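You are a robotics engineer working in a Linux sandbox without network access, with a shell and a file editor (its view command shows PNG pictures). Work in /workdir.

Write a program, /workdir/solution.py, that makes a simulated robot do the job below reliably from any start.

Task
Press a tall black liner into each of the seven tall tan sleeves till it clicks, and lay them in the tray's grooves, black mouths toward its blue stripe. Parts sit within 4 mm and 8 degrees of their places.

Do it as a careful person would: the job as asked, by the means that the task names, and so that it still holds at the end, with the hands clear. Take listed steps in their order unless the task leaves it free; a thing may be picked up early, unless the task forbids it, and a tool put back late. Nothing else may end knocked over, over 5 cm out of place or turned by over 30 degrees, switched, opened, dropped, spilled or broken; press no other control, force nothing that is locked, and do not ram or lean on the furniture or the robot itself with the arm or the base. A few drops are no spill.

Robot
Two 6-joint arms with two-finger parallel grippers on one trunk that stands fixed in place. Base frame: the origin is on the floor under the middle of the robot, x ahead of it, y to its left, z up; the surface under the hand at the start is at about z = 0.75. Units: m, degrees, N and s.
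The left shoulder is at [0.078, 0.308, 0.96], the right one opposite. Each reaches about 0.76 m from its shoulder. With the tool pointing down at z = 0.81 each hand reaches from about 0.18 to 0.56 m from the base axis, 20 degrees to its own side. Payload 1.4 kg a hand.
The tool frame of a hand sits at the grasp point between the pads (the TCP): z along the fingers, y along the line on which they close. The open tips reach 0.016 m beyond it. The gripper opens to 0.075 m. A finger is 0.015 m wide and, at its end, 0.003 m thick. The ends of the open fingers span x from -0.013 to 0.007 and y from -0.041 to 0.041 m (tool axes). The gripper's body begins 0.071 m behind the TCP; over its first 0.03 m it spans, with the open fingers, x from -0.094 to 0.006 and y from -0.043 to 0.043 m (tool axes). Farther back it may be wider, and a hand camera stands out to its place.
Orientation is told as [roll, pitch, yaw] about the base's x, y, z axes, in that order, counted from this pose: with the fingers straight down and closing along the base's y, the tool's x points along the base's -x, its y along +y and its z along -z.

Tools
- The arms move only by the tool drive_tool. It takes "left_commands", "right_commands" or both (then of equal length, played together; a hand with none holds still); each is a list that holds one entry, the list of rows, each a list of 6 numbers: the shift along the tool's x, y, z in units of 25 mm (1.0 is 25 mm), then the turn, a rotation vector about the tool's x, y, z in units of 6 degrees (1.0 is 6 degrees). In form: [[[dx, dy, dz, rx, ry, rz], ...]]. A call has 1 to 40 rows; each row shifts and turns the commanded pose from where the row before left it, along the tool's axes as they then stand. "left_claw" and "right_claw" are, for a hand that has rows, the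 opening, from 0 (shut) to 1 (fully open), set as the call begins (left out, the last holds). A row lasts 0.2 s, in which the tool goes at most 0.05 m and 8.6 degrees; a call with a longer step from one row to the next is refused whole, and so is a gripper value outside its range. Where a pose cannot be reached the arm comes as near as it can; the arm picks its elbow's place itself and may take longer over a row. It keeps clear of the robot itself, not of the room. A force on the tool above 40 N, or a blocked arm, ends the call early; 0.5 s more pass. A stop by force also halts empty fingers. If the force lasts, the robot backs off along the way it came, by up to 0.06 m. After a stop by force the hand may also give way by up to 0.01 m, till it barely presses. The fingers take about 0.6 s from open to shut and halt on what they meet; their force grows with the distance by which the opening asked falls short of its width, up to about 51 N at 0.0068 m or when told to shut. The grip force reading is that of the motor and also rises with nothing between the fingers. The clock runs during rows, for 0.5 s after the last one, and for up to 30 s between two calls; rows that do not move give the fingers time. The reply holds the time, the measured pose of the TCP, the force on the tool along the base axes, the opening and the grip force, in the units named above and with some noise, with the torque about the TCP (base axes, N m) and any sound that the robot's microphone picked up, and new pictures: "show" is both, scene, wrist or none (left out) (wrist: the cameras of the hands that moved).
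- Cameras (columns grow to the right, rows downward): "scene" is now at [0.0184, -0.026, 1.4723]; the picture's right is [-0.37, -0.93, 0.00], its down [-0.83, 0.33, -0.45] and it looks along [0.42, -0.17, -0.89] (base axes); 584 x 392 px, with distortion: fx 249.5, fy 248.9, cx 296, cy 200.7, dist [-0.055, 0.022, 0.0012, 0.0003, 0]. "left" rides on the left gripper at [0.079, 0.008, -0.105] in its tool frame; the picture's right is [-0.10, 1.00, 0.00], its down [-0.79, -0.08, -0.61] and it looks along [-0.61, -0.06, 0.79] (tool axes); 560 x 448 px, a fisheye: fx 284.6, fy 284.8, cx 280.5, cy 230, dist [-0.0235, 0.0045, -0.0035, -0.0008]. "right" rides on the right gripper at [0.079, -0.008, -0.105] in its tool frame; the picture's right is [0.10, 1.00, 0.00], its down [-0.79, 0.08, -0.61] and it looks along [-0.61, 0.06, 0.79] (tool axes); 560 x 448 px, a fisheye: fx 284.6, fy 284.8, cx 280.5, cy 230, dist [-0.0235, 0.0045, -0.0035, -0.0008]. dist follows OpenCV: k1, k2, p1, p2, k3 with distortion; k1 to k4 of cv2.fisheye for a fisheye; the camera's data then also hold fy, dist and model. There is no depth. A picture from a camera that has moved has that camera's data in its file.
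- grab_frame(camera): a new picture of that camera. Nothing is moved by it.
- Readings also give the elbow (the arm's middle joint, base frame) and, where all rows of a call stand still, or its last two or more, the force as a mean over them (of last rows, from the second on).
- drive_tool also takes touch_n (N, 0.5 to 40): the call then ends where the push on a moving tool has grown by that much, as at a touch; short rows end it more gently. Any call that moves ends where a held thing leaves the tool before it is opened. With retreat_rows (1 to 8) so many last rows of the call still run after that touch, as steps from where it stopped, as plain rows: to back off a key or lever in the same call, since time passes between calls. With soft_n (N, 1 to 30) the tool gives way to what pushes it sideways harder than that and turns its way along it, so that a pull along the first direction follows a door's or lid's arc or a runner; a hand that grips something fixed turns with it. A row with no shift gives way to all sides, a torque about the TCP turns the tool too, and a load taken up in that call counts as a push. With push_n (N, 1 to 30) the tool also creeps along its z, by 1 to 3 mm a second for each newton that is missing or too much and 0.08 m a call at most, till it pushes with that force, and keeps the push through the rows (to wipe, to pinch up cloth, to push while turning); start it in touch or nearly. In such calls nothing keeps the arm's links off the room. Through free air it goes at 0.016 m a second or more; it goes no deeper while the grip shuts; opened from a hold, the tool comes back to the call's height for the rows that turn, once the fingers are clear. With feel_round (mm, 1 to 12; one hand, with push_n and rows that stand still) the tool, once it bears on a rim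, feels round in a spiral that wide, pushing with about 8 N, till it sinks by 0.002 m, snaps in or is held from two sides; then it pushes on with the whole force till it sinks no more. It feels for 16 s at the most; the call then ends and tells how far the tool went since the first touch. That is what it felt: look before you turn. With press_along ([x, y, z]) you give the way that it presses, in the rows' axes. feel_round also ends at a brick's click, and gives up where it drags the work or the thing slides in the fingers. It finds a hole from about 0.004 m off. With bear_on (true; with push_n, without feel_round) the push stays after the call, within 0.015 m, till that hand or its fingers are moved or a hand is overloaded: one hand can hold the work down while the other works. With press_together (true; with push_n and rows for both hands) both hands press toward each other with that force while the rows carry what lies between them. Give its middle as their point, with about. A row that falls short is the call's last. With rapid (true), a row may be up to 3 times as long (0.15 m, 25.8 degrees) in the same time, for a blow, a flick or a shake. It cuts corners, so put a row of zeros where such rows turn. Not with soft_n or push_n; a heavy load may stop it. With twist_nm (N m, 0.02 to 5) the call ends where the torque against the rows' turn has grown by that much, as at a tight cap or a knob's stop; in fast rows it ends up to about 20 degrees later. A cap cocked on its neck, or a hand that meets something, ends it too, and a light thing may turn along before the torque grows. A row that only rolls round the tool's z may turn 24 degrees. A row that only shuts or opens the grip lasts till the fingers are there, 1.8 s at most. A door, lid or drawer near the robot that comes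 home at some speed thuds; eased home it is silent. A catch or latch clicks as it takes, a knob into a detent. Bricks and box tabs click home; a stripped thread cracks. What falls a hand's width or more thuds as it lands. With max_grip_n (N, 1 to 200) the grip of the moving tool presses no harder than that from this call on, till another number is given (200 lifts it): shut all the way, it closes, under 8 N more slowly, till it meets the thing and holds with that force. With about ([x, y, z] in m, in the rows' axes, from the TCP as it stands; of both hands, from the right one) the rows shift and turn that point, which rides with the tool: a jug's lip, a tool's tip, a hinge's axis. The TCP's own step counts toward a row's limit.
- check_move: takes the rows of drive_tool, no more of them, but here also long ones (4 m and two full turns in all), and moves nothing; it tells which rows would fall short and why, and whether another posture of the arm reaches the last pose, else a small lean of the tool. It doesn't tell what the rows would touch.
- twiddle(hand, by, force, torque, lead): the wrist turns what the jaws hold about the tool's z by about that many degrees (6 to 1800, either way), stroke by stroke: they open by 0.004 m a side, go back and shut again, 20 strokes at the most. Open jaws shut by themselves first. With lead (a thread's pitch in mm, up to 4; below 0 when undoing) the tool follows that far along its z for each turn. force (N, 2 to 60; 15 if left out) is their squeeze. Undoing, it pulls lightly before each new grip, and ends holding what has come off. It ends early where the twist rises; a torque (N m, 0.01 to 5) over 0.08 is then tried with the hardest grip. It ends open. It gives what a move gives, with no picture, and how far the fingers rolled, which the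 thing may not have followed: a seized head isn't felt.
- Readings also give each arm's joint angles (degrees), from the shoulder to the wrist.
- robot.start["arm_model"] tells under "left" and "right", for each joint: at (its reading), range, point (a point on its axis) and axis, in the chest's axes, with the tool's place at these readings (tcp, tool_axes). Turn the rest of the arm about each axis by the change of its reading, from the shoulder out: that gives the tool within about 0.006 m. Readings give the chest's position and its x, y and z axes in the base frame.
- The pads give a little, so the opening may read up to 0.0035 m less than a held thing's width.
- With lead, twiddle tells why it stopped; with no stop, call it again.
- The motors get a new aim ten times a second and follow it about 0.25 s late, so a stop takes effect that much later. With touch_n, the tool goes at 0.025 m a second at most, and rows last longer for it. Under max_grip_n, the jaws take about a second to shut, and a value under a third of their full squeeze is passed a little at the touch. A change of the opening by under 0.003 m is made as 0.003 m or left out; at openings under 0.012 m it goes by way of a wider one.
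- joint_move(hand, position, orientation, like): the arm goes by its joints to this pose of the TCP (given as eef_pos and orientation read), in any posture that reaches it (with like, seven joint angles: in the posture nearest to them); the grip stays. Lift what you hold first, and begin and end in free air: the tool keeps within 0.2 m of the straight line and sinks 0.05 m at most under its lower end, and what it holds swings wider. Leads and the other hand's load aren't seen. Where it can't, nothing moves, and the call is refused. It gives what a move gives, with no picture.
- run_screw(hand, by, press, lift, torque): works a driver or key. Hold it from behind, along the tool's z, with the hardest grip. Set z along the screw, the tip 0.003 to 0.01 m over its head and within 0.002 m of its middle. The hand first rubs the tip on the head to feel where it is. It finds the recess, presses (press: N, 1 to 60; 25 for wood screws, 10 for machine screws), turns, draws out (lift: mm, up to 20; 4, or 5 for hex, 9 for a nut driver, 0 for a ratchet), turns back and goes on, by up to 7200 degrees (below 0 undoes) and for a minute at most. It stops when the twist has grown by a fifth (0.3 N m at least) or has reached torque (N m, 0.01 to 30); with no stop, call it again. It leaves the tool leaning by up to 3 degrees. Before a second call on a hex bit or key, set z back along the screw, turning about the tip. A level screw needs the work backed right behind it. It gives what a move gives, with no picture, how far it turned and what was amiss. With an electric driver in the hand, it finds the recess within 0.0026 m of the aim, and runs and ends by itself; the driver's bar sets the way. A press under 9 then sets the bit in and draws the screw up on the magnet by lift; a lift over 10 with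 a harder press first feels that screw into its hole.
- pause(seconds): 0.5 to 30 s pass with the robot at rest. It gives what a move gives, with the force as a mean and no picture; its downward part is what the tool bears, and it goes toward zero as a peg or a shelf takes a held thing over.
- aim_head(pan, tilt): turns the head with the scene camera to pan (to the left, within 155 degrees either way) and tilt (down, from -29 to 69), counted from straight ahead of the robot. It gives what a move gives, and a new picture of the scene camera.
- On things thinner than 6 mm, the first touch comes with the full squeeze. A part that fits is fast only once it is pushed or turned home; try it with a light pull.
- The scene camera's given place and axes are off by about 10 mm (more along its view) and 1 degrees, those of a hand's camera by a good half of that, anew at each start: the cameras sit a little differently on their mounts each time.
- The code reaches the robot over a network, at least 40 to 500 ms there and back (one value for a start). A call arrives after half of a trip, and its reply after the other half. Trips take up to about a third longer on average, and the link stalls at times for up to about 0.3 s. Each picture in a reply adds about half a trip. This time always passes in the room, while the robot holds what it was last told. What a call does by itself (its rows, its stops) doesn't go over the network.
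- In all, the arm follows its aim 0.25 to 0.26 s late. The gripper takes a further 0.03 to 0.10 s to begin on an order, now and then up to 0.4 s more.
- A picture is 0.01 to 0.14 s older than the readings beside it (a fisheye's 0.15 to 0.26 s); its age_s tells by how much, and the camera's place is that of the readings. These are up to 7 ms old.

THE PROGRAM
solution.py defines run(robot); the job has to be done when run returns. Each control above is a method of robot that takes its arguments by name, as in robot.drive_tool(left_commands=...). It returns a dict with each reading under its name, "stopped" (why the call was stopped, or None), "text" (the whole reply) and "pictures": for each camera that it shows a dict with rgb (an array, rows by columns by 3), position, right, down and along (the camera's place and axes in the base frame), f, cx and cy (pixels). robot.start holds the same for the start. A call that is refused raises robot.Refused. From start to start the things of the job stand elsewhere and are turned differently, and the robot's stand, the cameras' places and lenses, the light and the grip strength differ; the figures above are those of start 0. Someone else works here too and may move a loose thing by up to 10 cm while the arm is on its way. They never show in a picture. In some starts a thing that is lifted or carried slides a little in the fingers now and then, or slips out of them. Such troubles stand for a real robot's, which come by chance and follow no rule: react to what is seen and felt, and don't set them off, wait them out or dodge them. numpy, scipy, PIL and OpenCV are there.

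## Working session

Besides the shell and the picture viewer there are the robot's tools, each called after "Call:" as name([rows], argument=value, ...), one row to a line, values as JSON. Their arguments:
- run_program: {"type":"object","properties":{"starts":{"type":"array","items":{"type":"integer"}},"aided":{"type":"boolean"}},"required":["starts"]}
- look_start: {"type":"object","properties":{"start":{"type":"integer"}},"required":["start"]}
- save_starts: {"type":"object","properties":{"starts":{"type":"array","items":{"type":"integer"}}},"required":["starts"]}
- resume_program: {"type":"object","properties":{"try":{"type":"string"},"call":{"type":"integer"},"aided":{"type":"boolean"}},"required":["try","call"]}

Start 0 reads:
clock: 0.0
left_eef_pos: [0.2863, 0.4272, 0.9643]
left_orientation: [0.8, -0.2, 0.2]
left_ft_force: [0.2, -0.7, 0.0]
left_moment: [0.02, 0.0, 0.02]
left_opening: 0.075
left_gripper_force: 0.1
left_joint angles: [-24.9, 5.4, 0.0, 102.4, 71.6, 90.7, -24.7]
left_elbow: [0.1009, 0.3189, 1.2229]
right_eef_pos: [0.2982, -0.1509, 0.967]
right_orientation: [0.5, -0.2, 0.0]
right_ft_force: [-0.6, -0.7, -0.2]
right_moment: [0.0, 0.0, 0.0]
right_opening: 0.075
right_gripper_force: 0.0
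right_joint angles: [27.7, 10.0, 0.0, 96.7, 73.0, 89.7, 27.6]
right_elbow: [0.1181, -0.27, 1.2201]
chest position: [0.0001, 0.0, 0.96]
chest axes: [[1.0, -0.0002, 0.0], [0.0002, 1.0, 0.0], [0.0, 0.0, 1.0]]
head pan, tilt: [-22.0, 63.4]
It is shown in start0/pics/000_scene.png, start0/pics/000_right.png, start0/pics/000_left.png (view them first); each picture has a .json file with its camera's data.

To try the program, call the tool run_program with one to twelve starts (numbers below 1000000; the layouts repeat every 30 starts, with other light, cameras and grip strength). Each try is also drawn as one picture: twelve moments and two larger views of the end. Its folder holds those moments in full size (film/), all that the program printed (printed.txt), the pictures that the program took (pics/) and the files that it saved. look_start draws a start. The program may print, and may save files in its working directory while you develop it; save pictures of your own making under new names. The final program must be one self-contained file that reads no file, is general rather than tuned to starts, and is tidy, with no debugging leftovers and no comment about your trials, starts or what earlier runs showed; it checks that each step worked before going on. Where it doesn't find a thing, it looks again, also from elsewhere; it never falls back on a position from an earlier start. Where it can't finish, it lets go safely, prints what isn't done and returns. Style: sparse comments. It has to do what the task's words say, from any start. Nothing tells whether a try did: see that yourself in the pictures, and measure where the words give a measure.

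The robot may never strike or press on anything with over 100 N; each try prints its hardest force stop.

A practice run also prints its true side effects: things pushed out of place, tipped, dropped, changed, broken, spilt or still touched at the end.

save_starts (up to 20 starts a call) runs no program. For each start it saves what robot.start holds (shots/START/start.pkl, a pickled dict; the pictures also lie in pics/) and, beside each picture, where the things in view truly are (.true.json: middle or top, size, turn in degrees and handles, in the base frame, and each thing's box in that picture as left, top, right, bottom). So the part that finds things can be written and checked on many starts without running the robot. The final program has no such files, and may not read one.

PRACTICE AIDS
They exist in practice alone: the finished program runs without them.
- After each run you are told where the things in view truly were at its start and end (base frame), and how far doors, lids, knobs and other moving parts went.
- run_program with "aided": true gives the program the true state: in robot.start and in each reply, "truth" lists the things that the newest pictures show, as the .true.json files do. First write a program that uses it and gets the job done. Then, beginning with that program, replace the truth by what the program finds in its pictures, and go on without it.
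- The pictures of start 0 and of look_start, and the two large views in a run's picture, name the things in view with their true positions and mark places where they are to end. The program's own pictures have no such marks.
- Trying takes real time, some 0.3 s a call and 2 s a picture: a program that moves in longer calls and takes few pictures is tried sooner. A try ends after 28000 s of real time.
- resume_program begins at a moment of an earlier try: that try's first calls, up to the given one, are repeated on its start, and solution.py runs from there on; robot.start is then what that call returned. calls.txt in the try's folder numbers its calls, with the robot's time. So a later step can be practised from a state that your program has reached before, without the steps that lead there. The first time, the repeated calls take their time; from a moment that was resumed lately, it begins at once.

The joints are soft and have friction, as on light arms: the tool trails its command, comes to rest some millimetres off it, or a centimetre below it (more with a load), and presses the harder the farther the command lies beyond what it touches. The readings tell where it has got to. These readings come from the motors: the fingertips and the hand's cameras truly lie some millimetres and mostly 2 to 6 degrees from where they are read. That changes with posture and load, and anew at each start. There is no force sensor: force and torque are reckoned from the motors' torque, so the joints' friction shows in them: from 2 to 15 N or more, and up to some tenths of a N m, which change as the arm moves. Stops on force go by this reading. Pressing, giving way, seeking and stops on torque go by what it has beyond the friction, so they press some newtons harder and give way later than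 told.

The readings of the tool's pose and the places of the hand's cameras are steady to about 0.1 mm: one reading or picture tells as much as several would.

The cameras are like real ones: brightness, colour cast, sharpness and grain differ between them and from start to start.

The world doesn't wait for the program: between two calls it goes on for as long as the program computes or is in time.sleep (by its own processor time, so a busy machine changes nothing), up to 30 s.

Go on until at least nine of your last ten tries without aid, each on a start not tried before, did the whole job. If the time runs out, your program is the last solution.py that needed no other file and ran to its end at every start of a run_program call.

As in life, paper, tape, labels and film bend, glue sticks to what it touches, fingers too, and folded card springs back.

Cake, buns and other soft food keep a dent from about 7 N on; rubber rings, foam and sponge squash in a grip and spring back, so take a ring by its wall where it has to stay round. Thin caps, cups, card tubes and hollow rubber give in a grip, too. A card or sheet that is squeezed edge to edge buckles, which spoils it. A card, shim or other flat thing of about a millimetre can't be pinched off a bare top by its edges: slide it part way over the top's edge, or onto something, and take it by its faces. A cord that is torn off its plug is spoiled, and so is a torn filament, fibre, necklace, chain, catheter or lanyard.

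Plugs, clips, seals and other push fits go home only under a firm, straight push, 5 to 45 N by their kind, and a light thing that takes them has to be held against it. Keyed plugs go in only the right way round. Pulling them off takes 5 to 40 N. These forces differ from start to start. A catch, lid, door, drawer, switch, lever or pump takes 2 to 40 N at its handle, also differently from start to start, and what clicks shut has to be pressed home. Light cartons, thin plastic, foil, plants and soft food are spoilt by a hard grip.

```bash
cd /workdir; ls -laR . | head -50; cat start0/pics/*.json; nproc; free -g; python3 -V; python3 -c "import cv2, scipy, numpy; print(cv2.__version__, scipy.__version__, numpy.__version__)"
```

```text
.:
total 16
drwxr-xr-x  4 agent agent 4096 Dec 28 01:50 .
drwxr-xr-x 22 root  root  4096 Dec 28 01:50 ..
drwxr-xr-x  2 agent agent 4096 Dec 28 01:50 pics
drwxr-xr-x  3 agent agent 4096 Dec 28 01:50 start0

./pics:
total 8
drwxr-xr-x 2 agent agent 4096 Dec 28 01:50 .
drwxr-xr-x 4 agent agent 4096 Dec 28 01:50 ..

./start0:
total 12
drwxr-xr-x 3 agent agent 4096 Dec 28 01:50 .
drwxr-xr-x 4 agent agent 4096 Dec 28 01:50 ..
drwxr-xr-x 2 agent agent 4096 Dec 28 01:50 pics

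./start0/pics:
total 1156
drwxr-xr-x 2 agent agent   4096 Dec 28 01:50 .
drwxr-xr-x 3 agent agent   4096 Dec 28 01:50 ..
-rw-r--r-- 1 agent agent    277 Jan  1  1970 000_left.json
-rw-r--r-- 1 agent agent 389962 Jan  1  1970 000_left.png
-rw-r--r-- 1 agent agent    276 Jan  1  1970 000_right.json
-rw-r--r-- 1 agent agent 389251 Jan  1  1970 000_right.png
-rw-r--r-- 1 agent agent    273 Jan  1  1970 000_scene.json
-rw-r--r-- 1 agent agent 376011 Jan  1  1970 000_scene.png
{"position": [0.2057, 0.4329, 1.0686], "right": [0.0927, 0.9956, 0.0165], "down": [0.7853, -0.0833, 0.6135], "along": [0.6121, -0.0439, -0.7895], "f": 284.6, "cx": 280.5, "cy": 230.0, "fy": 284.8, "dist": [-0.0235, 0.0045, -0.0035, -0.0008], "model": "fisheye", "age_s": 0.226}{"position": [0.2181, -0.1596, 1.0718], "right": [-0.0993, 0.995, 0.0097], "down": [0.7851, 0.0724, 0.6151], "along": [0.6114, 0.0686, -0.7883], "f": 284.6, "cx": 280.5, "cy": 230.0, "fy": 284.8, "dist": [-0.0235, 0.0045, -0.0035, -0.0008], "model": "fisheye", "age_s": 0.204}{"position": [0.0184, -0.026, 1.4723], "right": [-0.374, -0.9274, 0.0], "down": [-0.8292, 0.3344, -0.448], "along": [0.4154, -0.1675, -0.8941], "f": 249.5, "cx": 296.0, "cy": 200.7, "fy": 248.9, "dist": [-0.055, 0.022, 0.0012, 0.0003, 0], "model": "radial", "age_s": 0.019}2
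               total        used        free      shared  buff/cache   available
Mem:               3           0           3           0           0           3
Swap:              0           0           0
Python 3.13.15
4.12.0 1.16.1 2.3.5
```

View /workdir/start0/pics/000_scene.png

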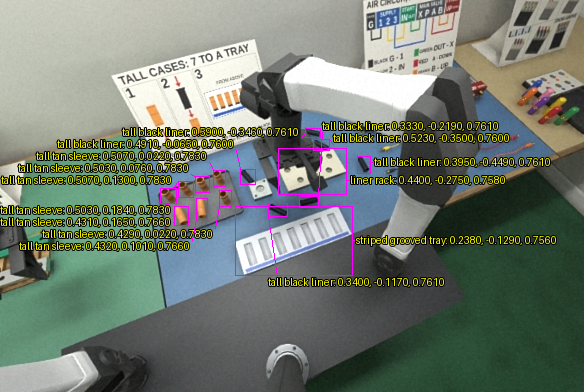

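View /workdir/start0/pics/000_right.png

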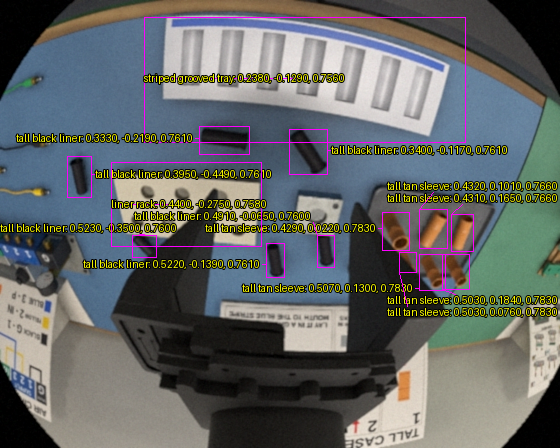

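View /workdir/start0/pics/000_left.png

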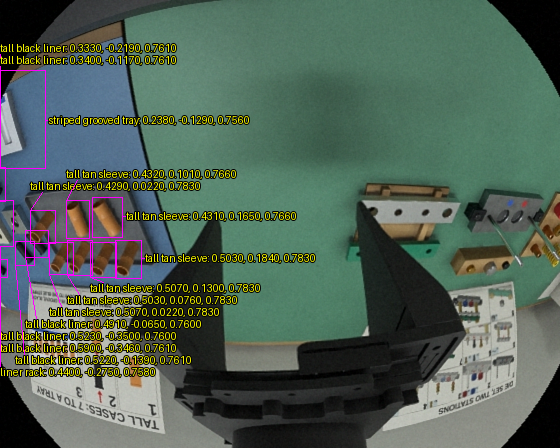

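Call:
save_starts(starts=[0,1,2,3,4,5,6,7,8,9,10,11,12,13,14,15,16,17,18,19])

```text
shots/0: start.pkl, pics/000_scene.true.json, pics/000_right.true.json, pics/000_left.true.json
shots/1: start.pkl, pics/000_scene.true.json, pics/000_right.true.json, pics/000_left.true.json
shots/2: start.pkl, pics/000_scene.true.json, pics/000_right.true.json, pics/000_left.true.json
shots/3: start.pkl, pics/000_scene.true.json, pics/000_right.true.json, pics/000_left.true.json
shots/4: start.pkl, pics/000_scene.true.json, pics/000_right.true.json, pics/000_left.true.json
shots/5: start.pkl, pics/000_scene.true.json, pics/000_right.true.json, pics/000_left.true.json
shots/6: start.pkl, pics/000_scene.true.json, pics/000_right.true.json, pics/000_left.true.json
shots/7: start.pkl, pics/000_scene.true.json, pics/000_right.true.json, pics/000_left.true.json
shots/8: start.pkl, pics/000_scene.true.json, pics/000_right.true.json, pics/000_left.true.json
shots/9: start.pkl, pics/000_scene.true.json, pics/000_right.true.json, pics/000_left.true.json
shots/10: start.pkl, pics/000_scene.true.json, pics/000_right.true.json, pics/000_left.true.json
shots/11: start.pkl, pics/000_scene.true.json, pics/000_right.true.json, pics/000_left.true.json
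shots/12: start.pkl, pics/000_scene.true.json, pics/000_right.true.json, pics/000_left.true.json
shots/13: start.pkl, pics/000_scene.true.json, pics/000_right.true.json, pics/000_left.true.json
shots/14: start.pkl, pics/000_scene.true.json, pics/000_right.true.json, pics/000_left.true.json
shots/15: start.pkl, pics/000_scene.true.json, pics/000_right.true.json, pics/000_left.true.json
shots/16: start.pkl, pics/000_scene.true.json, pics/000_right.true.json, pics/000_left.true.json
shots/17: start.pkl, pics/000_scene.true.json, pics/000_right.true.json, pics/000_left.true.json
shots/18: start.pkl, pics/000_scene.true.json, pics/000_right.true.json, pics/000_left.true.json
shots/19: start.pkl, pics/000_scene.true.json, pics/000_right.true.json, pics/000_left.true.json
```

Call:
look_start(start=1)

```text
clock: 0.0
left_eef_pos: [0.2855, 0.4269, 0.9629]
left_orientation: [0.9, 0.0, 0.3]
left_ft_force: [-1.2, 0.2, 0.5]
left_moment: [0.0, -0.01, 0.02]
left_opening: 0.0749
left_gripper_force: 0.0
left_joint angles: [-24.8, 5.4, 0.0, 102.9, 71.4, 90.8, -24.5]
left_elbow: [0.1011, 0.3191, 1.2231]
right_eef_pos: [0.3387, -0.2016, 0.9661]
right_orientation: [0.2, 0.0, 0.0]
right_ft_force: [0.6, 0.2, 0.2]
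right_moment: [0.02, 0.03, 0.02]
right_opening: 0.0749
right_gripper_force: 0.1
right_joint angles: [16.8, 14.3, 0.0, 91.6, 74.0, 89.8, 16.8]
right_elbow: [0.1409, -0.2749, 1.2159]
chest position: [-0.0, -0.0, 0.9601]
chest axes: [[1.0, -0.0002, 0.0], [0.0002, 1.0, 0.0], [0.0, 0.0, 1.0]]
pictures: runs/002_start1/pics/000_scene.png, runs/002_start1/pics/000_right.png, runs/002_start1/pics/000_left.png
```

```bash
cd /workdir; ls -R shots/0 runs; cat shots/0/pics/000_scene.true.json; echo; python3 -c "
import pickle
d=pickle.load(open('shots/0/start.pkl','rb'))
for k,v in d.items():
    if k=='pictures':
        for c,p in v.items(): print(c,{a:(b if a!='rgb' else b.shape) for a,b in p.items()})
    else: print(k,':',v)
"
```

```text
runs:
002_start1

runs/002_start1:
pics

runs/002_start1/pics:
000_left.json
000_left.png
000_right.json
000_right.png
000_scene.json
000_scene.png

shots/0:
pics
start.pkl

shots/0/pics:
000_left.json
000_left.png
000_left.true.json
000_right.json
000_right.png
000_right.true.json
000_scene.json
000_scene.png
000_scene.true.json
{"time_s": 0.0, "things": [{"name": "striped grooved tray", "centre": [0.238, -0.129, 0.756], "size": [0.33, 0.1, 0.012], "yaw": -91.0, "tilt": 0, "foot_top_z": [0.75, 0.762], "box": [235, 206, 352, 275]}, {"name": "tall tan sleeve", "centre": [0.503, 0.184, 0.783], "size": [0.023, 0.023, 0.058], "yaw": -89.0, "tilt": 0, "foot_top_z": [0.754, 0.812], "box": [160, 188, 176, 203]}, {"name": "tall tan sleeve", "centre": [0.507, 0.13, 0.783], "size": [0.023, 0.023, 0.058], "yaw": -89.0, "tilt": 0, "foot_top_z": [0.754, 0.812], "box": [178, 181, 193, 197]}, {"name": "tall tan sleeve", "centre": [0.503, 0.076, 0.783], "size": [0.023, 0.023, 0.058], "yaw": -89.0, "tilt": 0, "foot_top_z": [0.754, 0.812], "box": [195, 176,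 209, 192]}, {"name": "tall tan sleeve", "centre": [0.507, 0.022, 0.783], "size": [0.023, 0.023, 0.058], "yaw": -89.0, "tilt": 0, "foot_top_z": [0.754, 0.812], "box": [213, 170, 225, 186]}, {"name": "tall tan sleeve", "centre": [0.429, 0.022, 0.783], "size": [0.023, 0.023, 0.058], "yaw": -89.0, "tilt": 0, "foot_top_z": [0.754, 0.812], "box": [219, 190, 231, 206]}, {"name": "tall tan sleeve", "centre": [0.431, 0.165, 0.766], "size": [0.023, 0.023, 0.058], "yaw": -80.0, "tilt": 90, "foot_top_z": [0.754, 0.777], "box": [174, 206, 188, 225]}, {"name": "tall tan sleeve", "centre": [0.432, 0.101, 0.766], "size": [0.023, 0.023, 0.058], "yaw": -95.0, "tilt": 90, "foot_top_z": [0.754, 0.777], "box": [196, 198, 207, 219]}, {"name": "tall black liner", "centre": [0.491, -0.065, 0.76], "size": [0.023, 0.023, 0.055], "yaw": -79.0, "tilt": 88, "foot_top_z": [0.745, 0.775], "box": [240, 169, 255, 184]}, {"name": "tall black liner", "centre": [0.34, -0.117, 0.761], "size": [0.023, 0.023, 0.055], "yaw": -140.0, "tilt": 88, "foot_top_z": [0.748, 0.773], "box": [268, 203, 287, 216]}, {"name": "tall black liner", "centre": [0.523, -0.35, 0.76], "size": [0.023, 0.023, 0.055], "yaw": -53.0, "tilt": 88, "foot_top_z": [0.745, 0.775], "box": [313, 139, 329, 150]}, {"name": "tall black liner", "centre": [0.59, -0.346, 0.761], "size": [0.023, 0.023, 0.055], "yaw": -127.0, "tilt": 88, "foot_top_z": [0.748, 0.773], "box": [305, 128, 320, 137]}, {"name": "tall black liner", "centre": [0.333, -0.219, 0.761], "size": [0.023, 0.023, 0.055], "yaw": -95.0, "tilt": 88, "foot_top_z": [0.748, 0.773], "box": [299, 196, 318, 207]}, {"name": "tall black liner", "centre": [0.522, -0.139, 0.761], "size": [0.023, 0.023, 0.055], "yaw": -167.0, "tilt": 88, "foot_top_z": [0.748, 0.773]}, {"name": "tall black liner",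 "centre": [0.395, -0.449, 0.761], "size": [0.023, 0.023, 0.055], "yaw": -4.0, "tilt": 88, "foot_top_z": [0.748, 0.773], "box": [357, 156, 370, 173]}, {"name": "liner rack", "centre": [0.44, -0.275, 0.758], "size": [0.208, 0.104, 0.016], "yaw": -90.0, "tilt": 0, "foot_top_z": [0.75, 0.766], "box": [278, 148, 346, 194]}]}
stopped : None
text : clock: 0.0
left_eef_pos: [0.2863, 0.4272, 0.9643]
left_orientation: [0.8, -0.2, 0.2]
left_ft_force: [0.2, -0.7, 0.0]
left_moment: [0.02, 0.0, 0.02]
left_opening: 0.075
left_gripper_force: 0.1
left_joint angles: [-24.9, 5.4, 0.0, 102.4, 71.6, 90.7, -24.7]
left_elbow: [0.1009, 0.3189, 1.2229]
right_eef_pos: [0.2982, -0.1509, 0.967]
right_orientation: [0.5, -0.2, 0.0]
right_ft_force: [-0.6, -0.7, -0.2]
right_moment: [0.0, 0.0, 0.0]
right_opening: 0.075
right_gripper_force: 0.0
right_joint angles: [27.7, 10.0, 0.0, 96.7, 73.0, 89.7, 27.6]
right_elbow: [0.1181, -0.27, 1.2201]
chest position: [0.0001, 0.0, 0.96]
chest axes: [[1.0, -0.0002, 0.0], [0.0002, 1.0, 0.0], [0.0, 0.0, 1.0]]
head pan, tilt: [-22.0, 63.4]
clock : 0.0
left_eef_pos : [0.2863, 0.4272, 0.9643]
left_orientation : [0.8, -0.2, 0.2]
left_ft_force : [0.2, -0.7, 0.0]
left_moment : [0.02, 0.0, 0.02]
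left_opening : 0.075
left_gripper_force : 0.1
left_joint angles : [-24.9, 5.4, 0.0, 102.4, 71.6, 90.7, -24.7]
left_elbow : [0.1009, 0.3189, 1.2229]
right_eef_pos : [0.2982, -0.1509, 0.967]
right_orientation : [0.5, -0.2, 0.0]
right_ft_force : [-0.6, -0.7, -0.2]
right_moment : [0.0, 0.0, 0.0]
right_opening : 0.075
right_gripper_force : 0.0
right_joint angles : [27.7, 10.0, 0.0, 96.7, 73.0, 89.7, 27.6]
right_elbow : [0.1181, -0.27, 1.2201]
chest position : [0.0001, 0.0, 0.96]
chest axes : [[1.0, -0.0002, 0.0], [0.0002, 1.0, 0.0], [0.0, 0.0, 1.0]]
head pan, tilt : [-22.0, 63.4]
scene {'position': array([ 0.0184, -0.026 ,  1.4723]), 'right': array([-0.374 , -0.9274,  0.    ]), 'down': array([-0.8292,  0.3344, -0.448 ]), 'along': array([ 0.4154, -0.1675, -0.8941]), 'f': 249.5, 'cx': 296.0, 'cy': 200.7, 'fy': 248.9, 'dist': array([-0.055 ,  0.022 ,  0.0012,  0.0003,  0.    ]), 'model': 'radial', 'age_s': 0.019, 'rgb': (392, 584, 3)}
right {'position': array([ 0.2181, -0.1596,  1.0718]), 'right': array([-0.0993,  0.995 ,  0.0097]), 'down': array([0.7851, 0.0724, 0.6151]), 'along': array([ 0.6114,  0.0686, -0.7883]), 'f': 284.6, 'cx': 280.5, 'cy': 230.0, 'fy': 284.8, 'dist': array([-0.0235,  0.0045, -0.0035, -0.0008]), 'model': 'fisheye', 'age_s': 0.204, 'rgb': (448, 560, 3)}
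left {'position': array([0.2057, 0.4329, 1.0686]), 'right': array([0.0927, 0.9956, 0.0165]), 'down': array([ 0.7853, -0.0833,  0.6135]), 'along': array([ 0.6121, -0.0439, -0.7895]), 'f': 284.6, 'cx': 280.5, 'cy': 230.0, 'fy': 284.8, 'dist': array([-0.0235,  0.0045, -0.0035, -0.0008]), 'model': 'fisheye', 'age_s': 0.226, 'rgb': (448, 560, 3)}
arm_model : {'left': {'at': [-24.92, 5.44, 0.0, 102.42, 71.6, 90.66, -24.68], 'range': [[-148.0, 173.0], [-88.0, 118.0], [0.0, 0.0], [2.0, 175.0], [-88.0, 88.0], [2.0, 178.0], [-118.0, 118.0]], 'point': [[0.06, 0.3, -0.0409], [0.0781, 0.3084, 0.0], [0.0781, 0.3084, 0.0], [0.1008, 0.3189, 0.2628], [0.329, 0.425, 0.2448], [0.3655, 0.4419, 0.1711], [0.3298, 0.4258, 0.1355]], 'axis': [[0.0, 0.0, -1.0], [-0.4213, 0.9069, 0.0], [0.0, 0.0, 0.0], [-0.4213, 0.9069, 0.0], [-0.4213, 0.9069, 0.0], [0.9069, 0.4213, 0.0093], [-0.0036, -0.0144, 0.9999]], 'slides': [False, False, False, False, False, False, False], 'tcp': [0.2862, 0.4275, 0.0043], 'tool_axes': [[-1.0, -0.0042, -0.0036], [-0.0042, 0.9999, 0.0144], [0.0036, 0.0144, -0.9999]]}, 'right': {'at': [27.68, 9.95, 0.0, 96.71, 72.95, 89.68, 27.62], 'range': [[-148.0, 173.0], [-88.0, 118.0], [0.0, 0.0], [2.0, 175.0], [-88.0, 88.0], [2.0, 178.0], [-118.0, 118.0]], 'point': [[0.06, -0.3, -0.0409], [0.0777, -0.2907, 0.0], [0.0777, -0.2907, 0.0], [0.1181, -0.2695, 0.26], [0.3412, -0.1525, 0.2473], [0.3766, -0.1339, 0.1735], [0.3418, -0.152, 0.138]], 'axis': [[0.0, 0.0, 1.0], [-0.4645, 0.8856, 0.0], [0.0, 0.0, 0.0], [-0.4645, 0.8856, 0.0], [-0.4645, 0.8856, 0.0], [-0.8856, -0.4645, -0.0067], [0.0033, 0.0081, -1.0]], 'slides': [False, False, False, False, False, False, False], 'tcp': [0.2982, -0.151, 0.0068], 'tool_axes': [[-1.0, -0.0009, -0.0033], [-0.0009, 1.0, 0.0081], [0.0033, 0.0081, -1.0]]}}
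```

```bash
cd /workdir; mkdir -p view; python3 -c "
from PIL import Image
for c in ['scene','right','left']:
    im=Image.open(f'shots/0/pics/000_{c}.png'); im.resize((im.width*3,im.height*3),Image.LANCZOS).save(f'view/s0_{c}.png')
"
```

```text
(no output)
```

View /workdir/view/s0_scene.png

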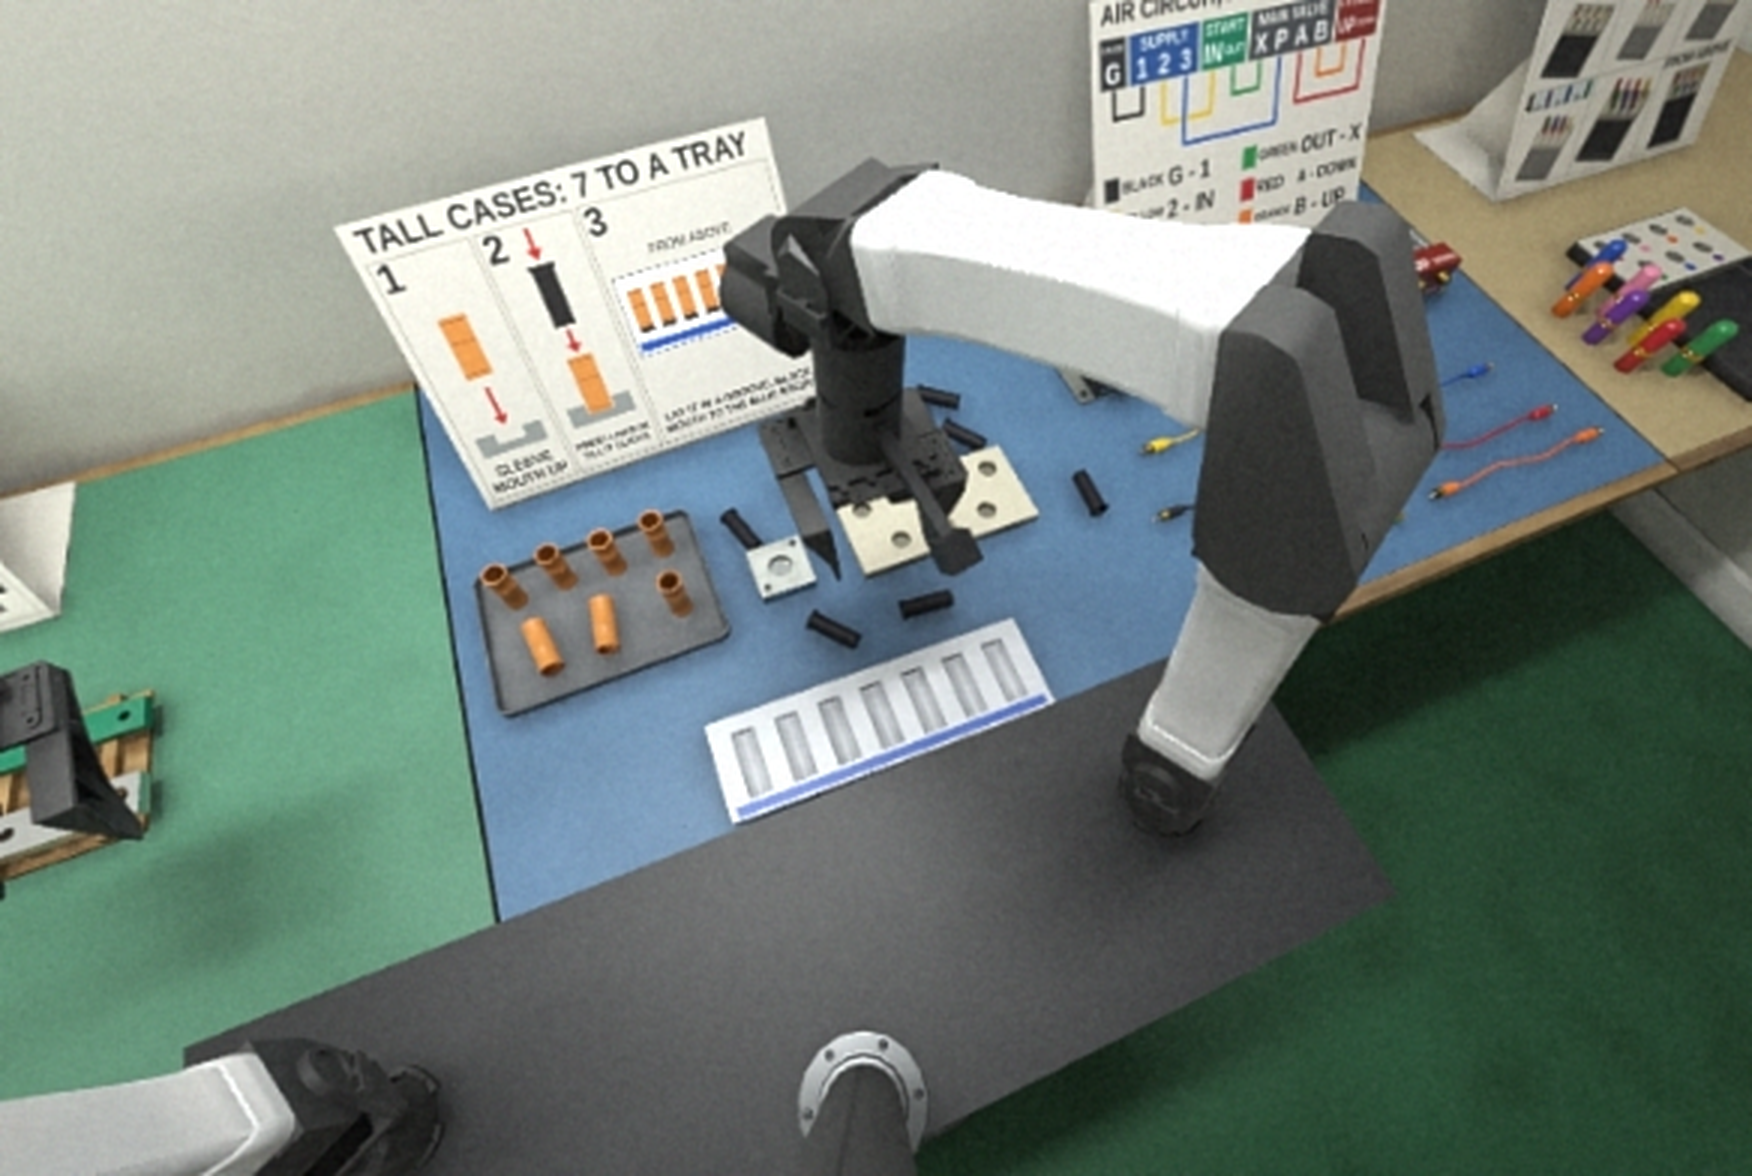

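View /workdir/view/s0_right.png

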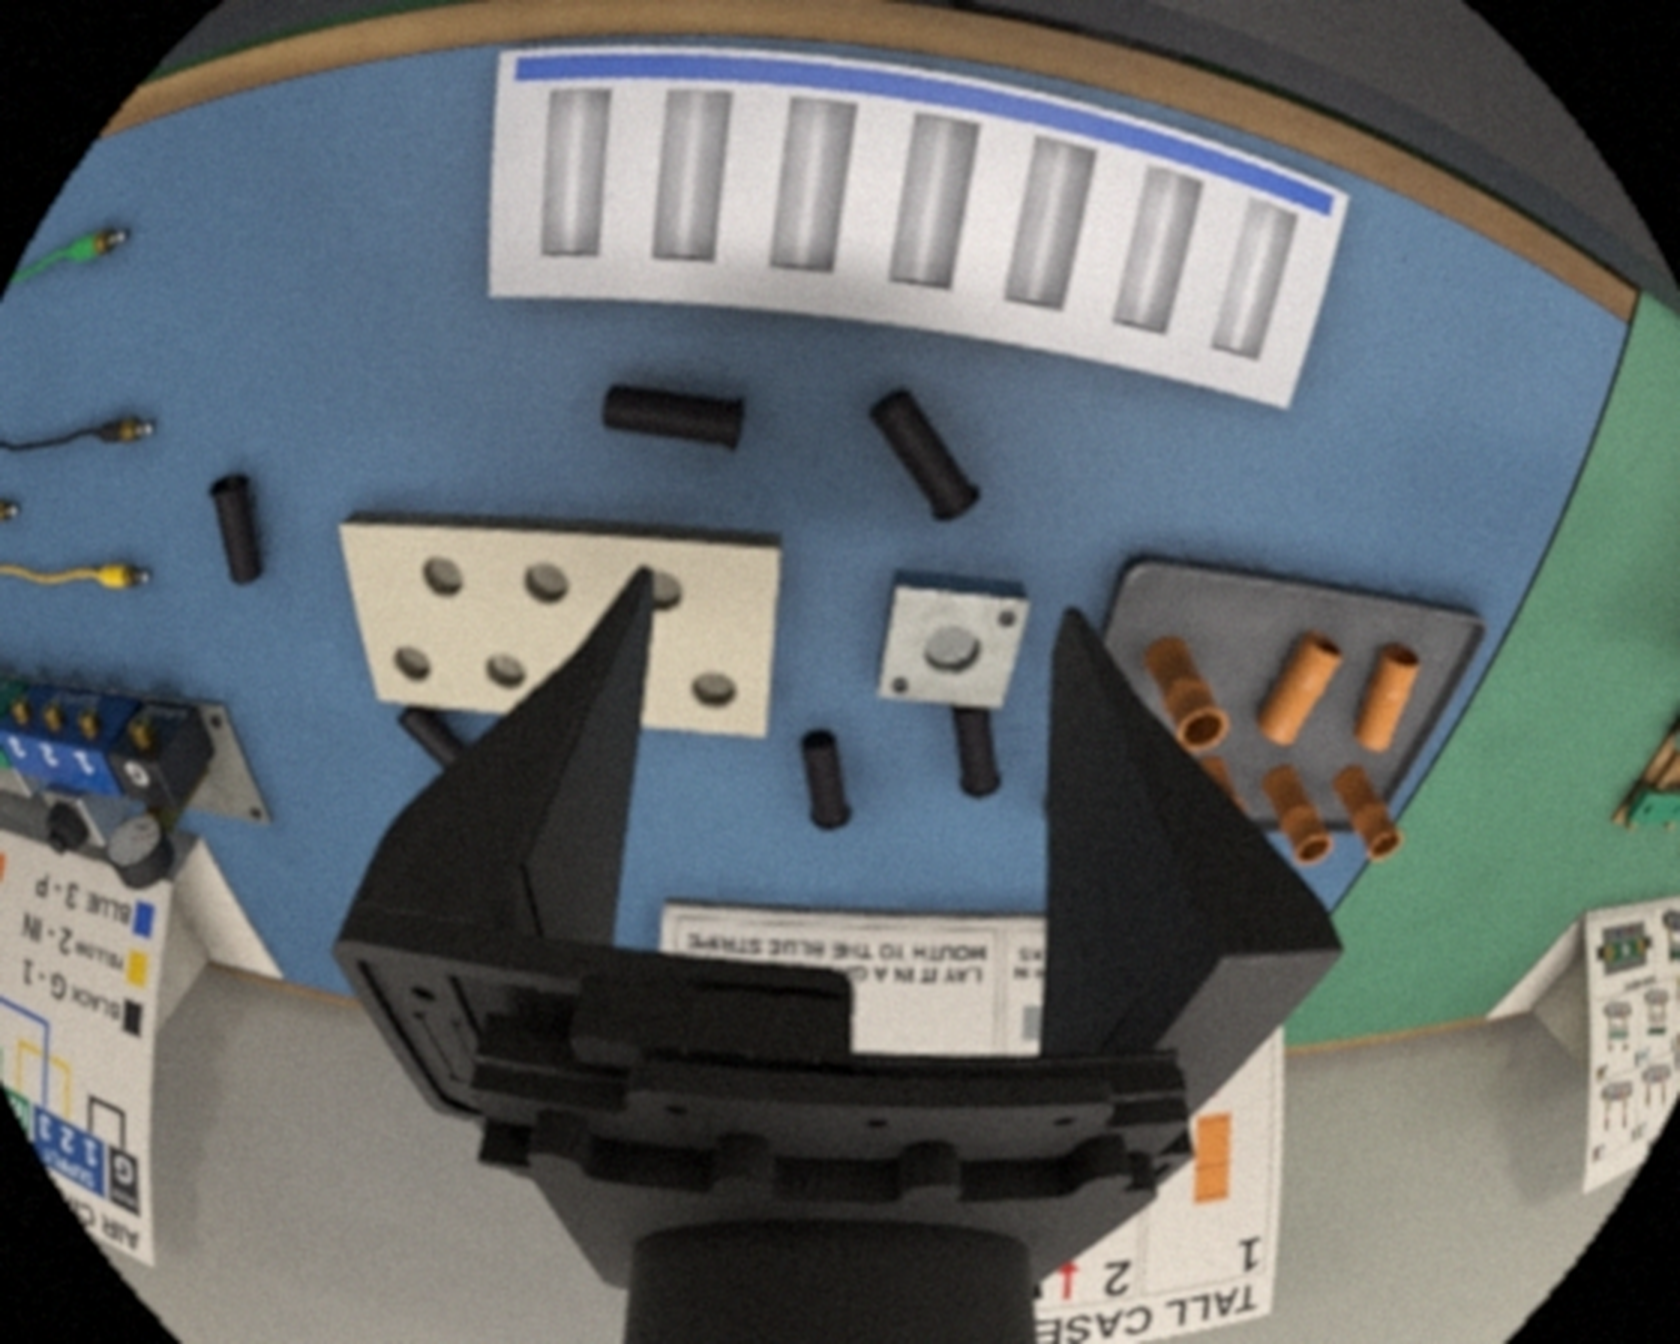

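Call:
save_starts(starts=[20,21,22,23,24,25,26,27,28,29,30,31,32,33,34,35,36,37,38,39])

```text
shots/20: start.pkl, pics/000_scene.true.json, pics/000_right.true.json, pics/000_left.true.json
shots/21: start.pkl, pics/000_scene.true.json, pics/000_right.true.json, pics/000_left.true.json
shots/22: start.pkl, pics/000_scene.true.json, pics/000_right.true.json, pics/000_left.true.json
shots/23: start.pkl, pics/000_scene.true.json, pics/000_right.true.json, pics/000_left.true.json
shots/24: start.pkl, pics/000_scene.true.json, pics/000_right.true.json, pics/000_left.true.json
shots/25: start.pkl, pics/000_scene.true.json, pics/000_right.true.json, pics/000_left.true.json
shots/26: start.pkl, pics/000_scene.true.json, pics/000_right.true.json, pics/000_left.true.json
shots/27: start.pkl, pics/000_scene.true.json, pics/000_right.true.json, pics/000_left.true.json
shots/28: start.pkl, pics/000_scene.true.json, pics/000_right.true.json, pics/000_left.true.json
shots/29: start.pkl, pics/000_scene.true.json, pics/000_right.true.json, pics/000_left.true.json
shots/30: start.pkl, pics/000_scene.true.json, pics/000_right.true.json, pics/000_left.true.json
shots/31: start.pkl, pics/000_scene.true.json, pics/000_right.true.json, pics/000_left.true.json
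shots/32: start.pkl, pics/000_scene.true.json, pics/000_right.true.json, pics/000_left.true.json
shots/33: start.pkl, pics/000_scene.true.json, pics/000_right.true.json, pics/000_left.true.json
shots/34: start.pkl, pics/000_scene.true.json, pics/000_right.true.json, pics/000_left.true.json
shots/35: start.pkl, pics/000_scene.true.json, pics/000_right.true.json, pics/000_left.true.json
shots/36: start.pkl, pics/000_scene.true.json, pics/000_right.true.json, pics/000_left.true.json
shots/37: start.pkl, pics/000_scene.true.json, pics/000_right.true.json, pics/000_left.true.json
shots/38: start.pkl, pics/000_scene.true.json, pics/000_right.true.json, pics/000_left.true.json
shots/39: start.pkl, pics/000_scene.true.json, pics/000_right.true.json, pics/000_left.true.json
```

```bash
cd /workdir; python3 -c "
from PIL import Image, ImageDraw
for k in range(3):
    W=Image.new('RGB',(584*3,392*3+0))
    for i in range(9):
        s=k*9+i
        if s>=20: break
        im=Image.open(f'shots/{s}/pics/000_scene.png').convert('RGB'); ImageDraw.Draw(im).text((5,5),str(s),fill=(255,0,0))
        W.paste(im,((i%3)*584,(i//3)*392))
    W.save(f'view/m{k}.png')
"
```

```text
(no output)
```

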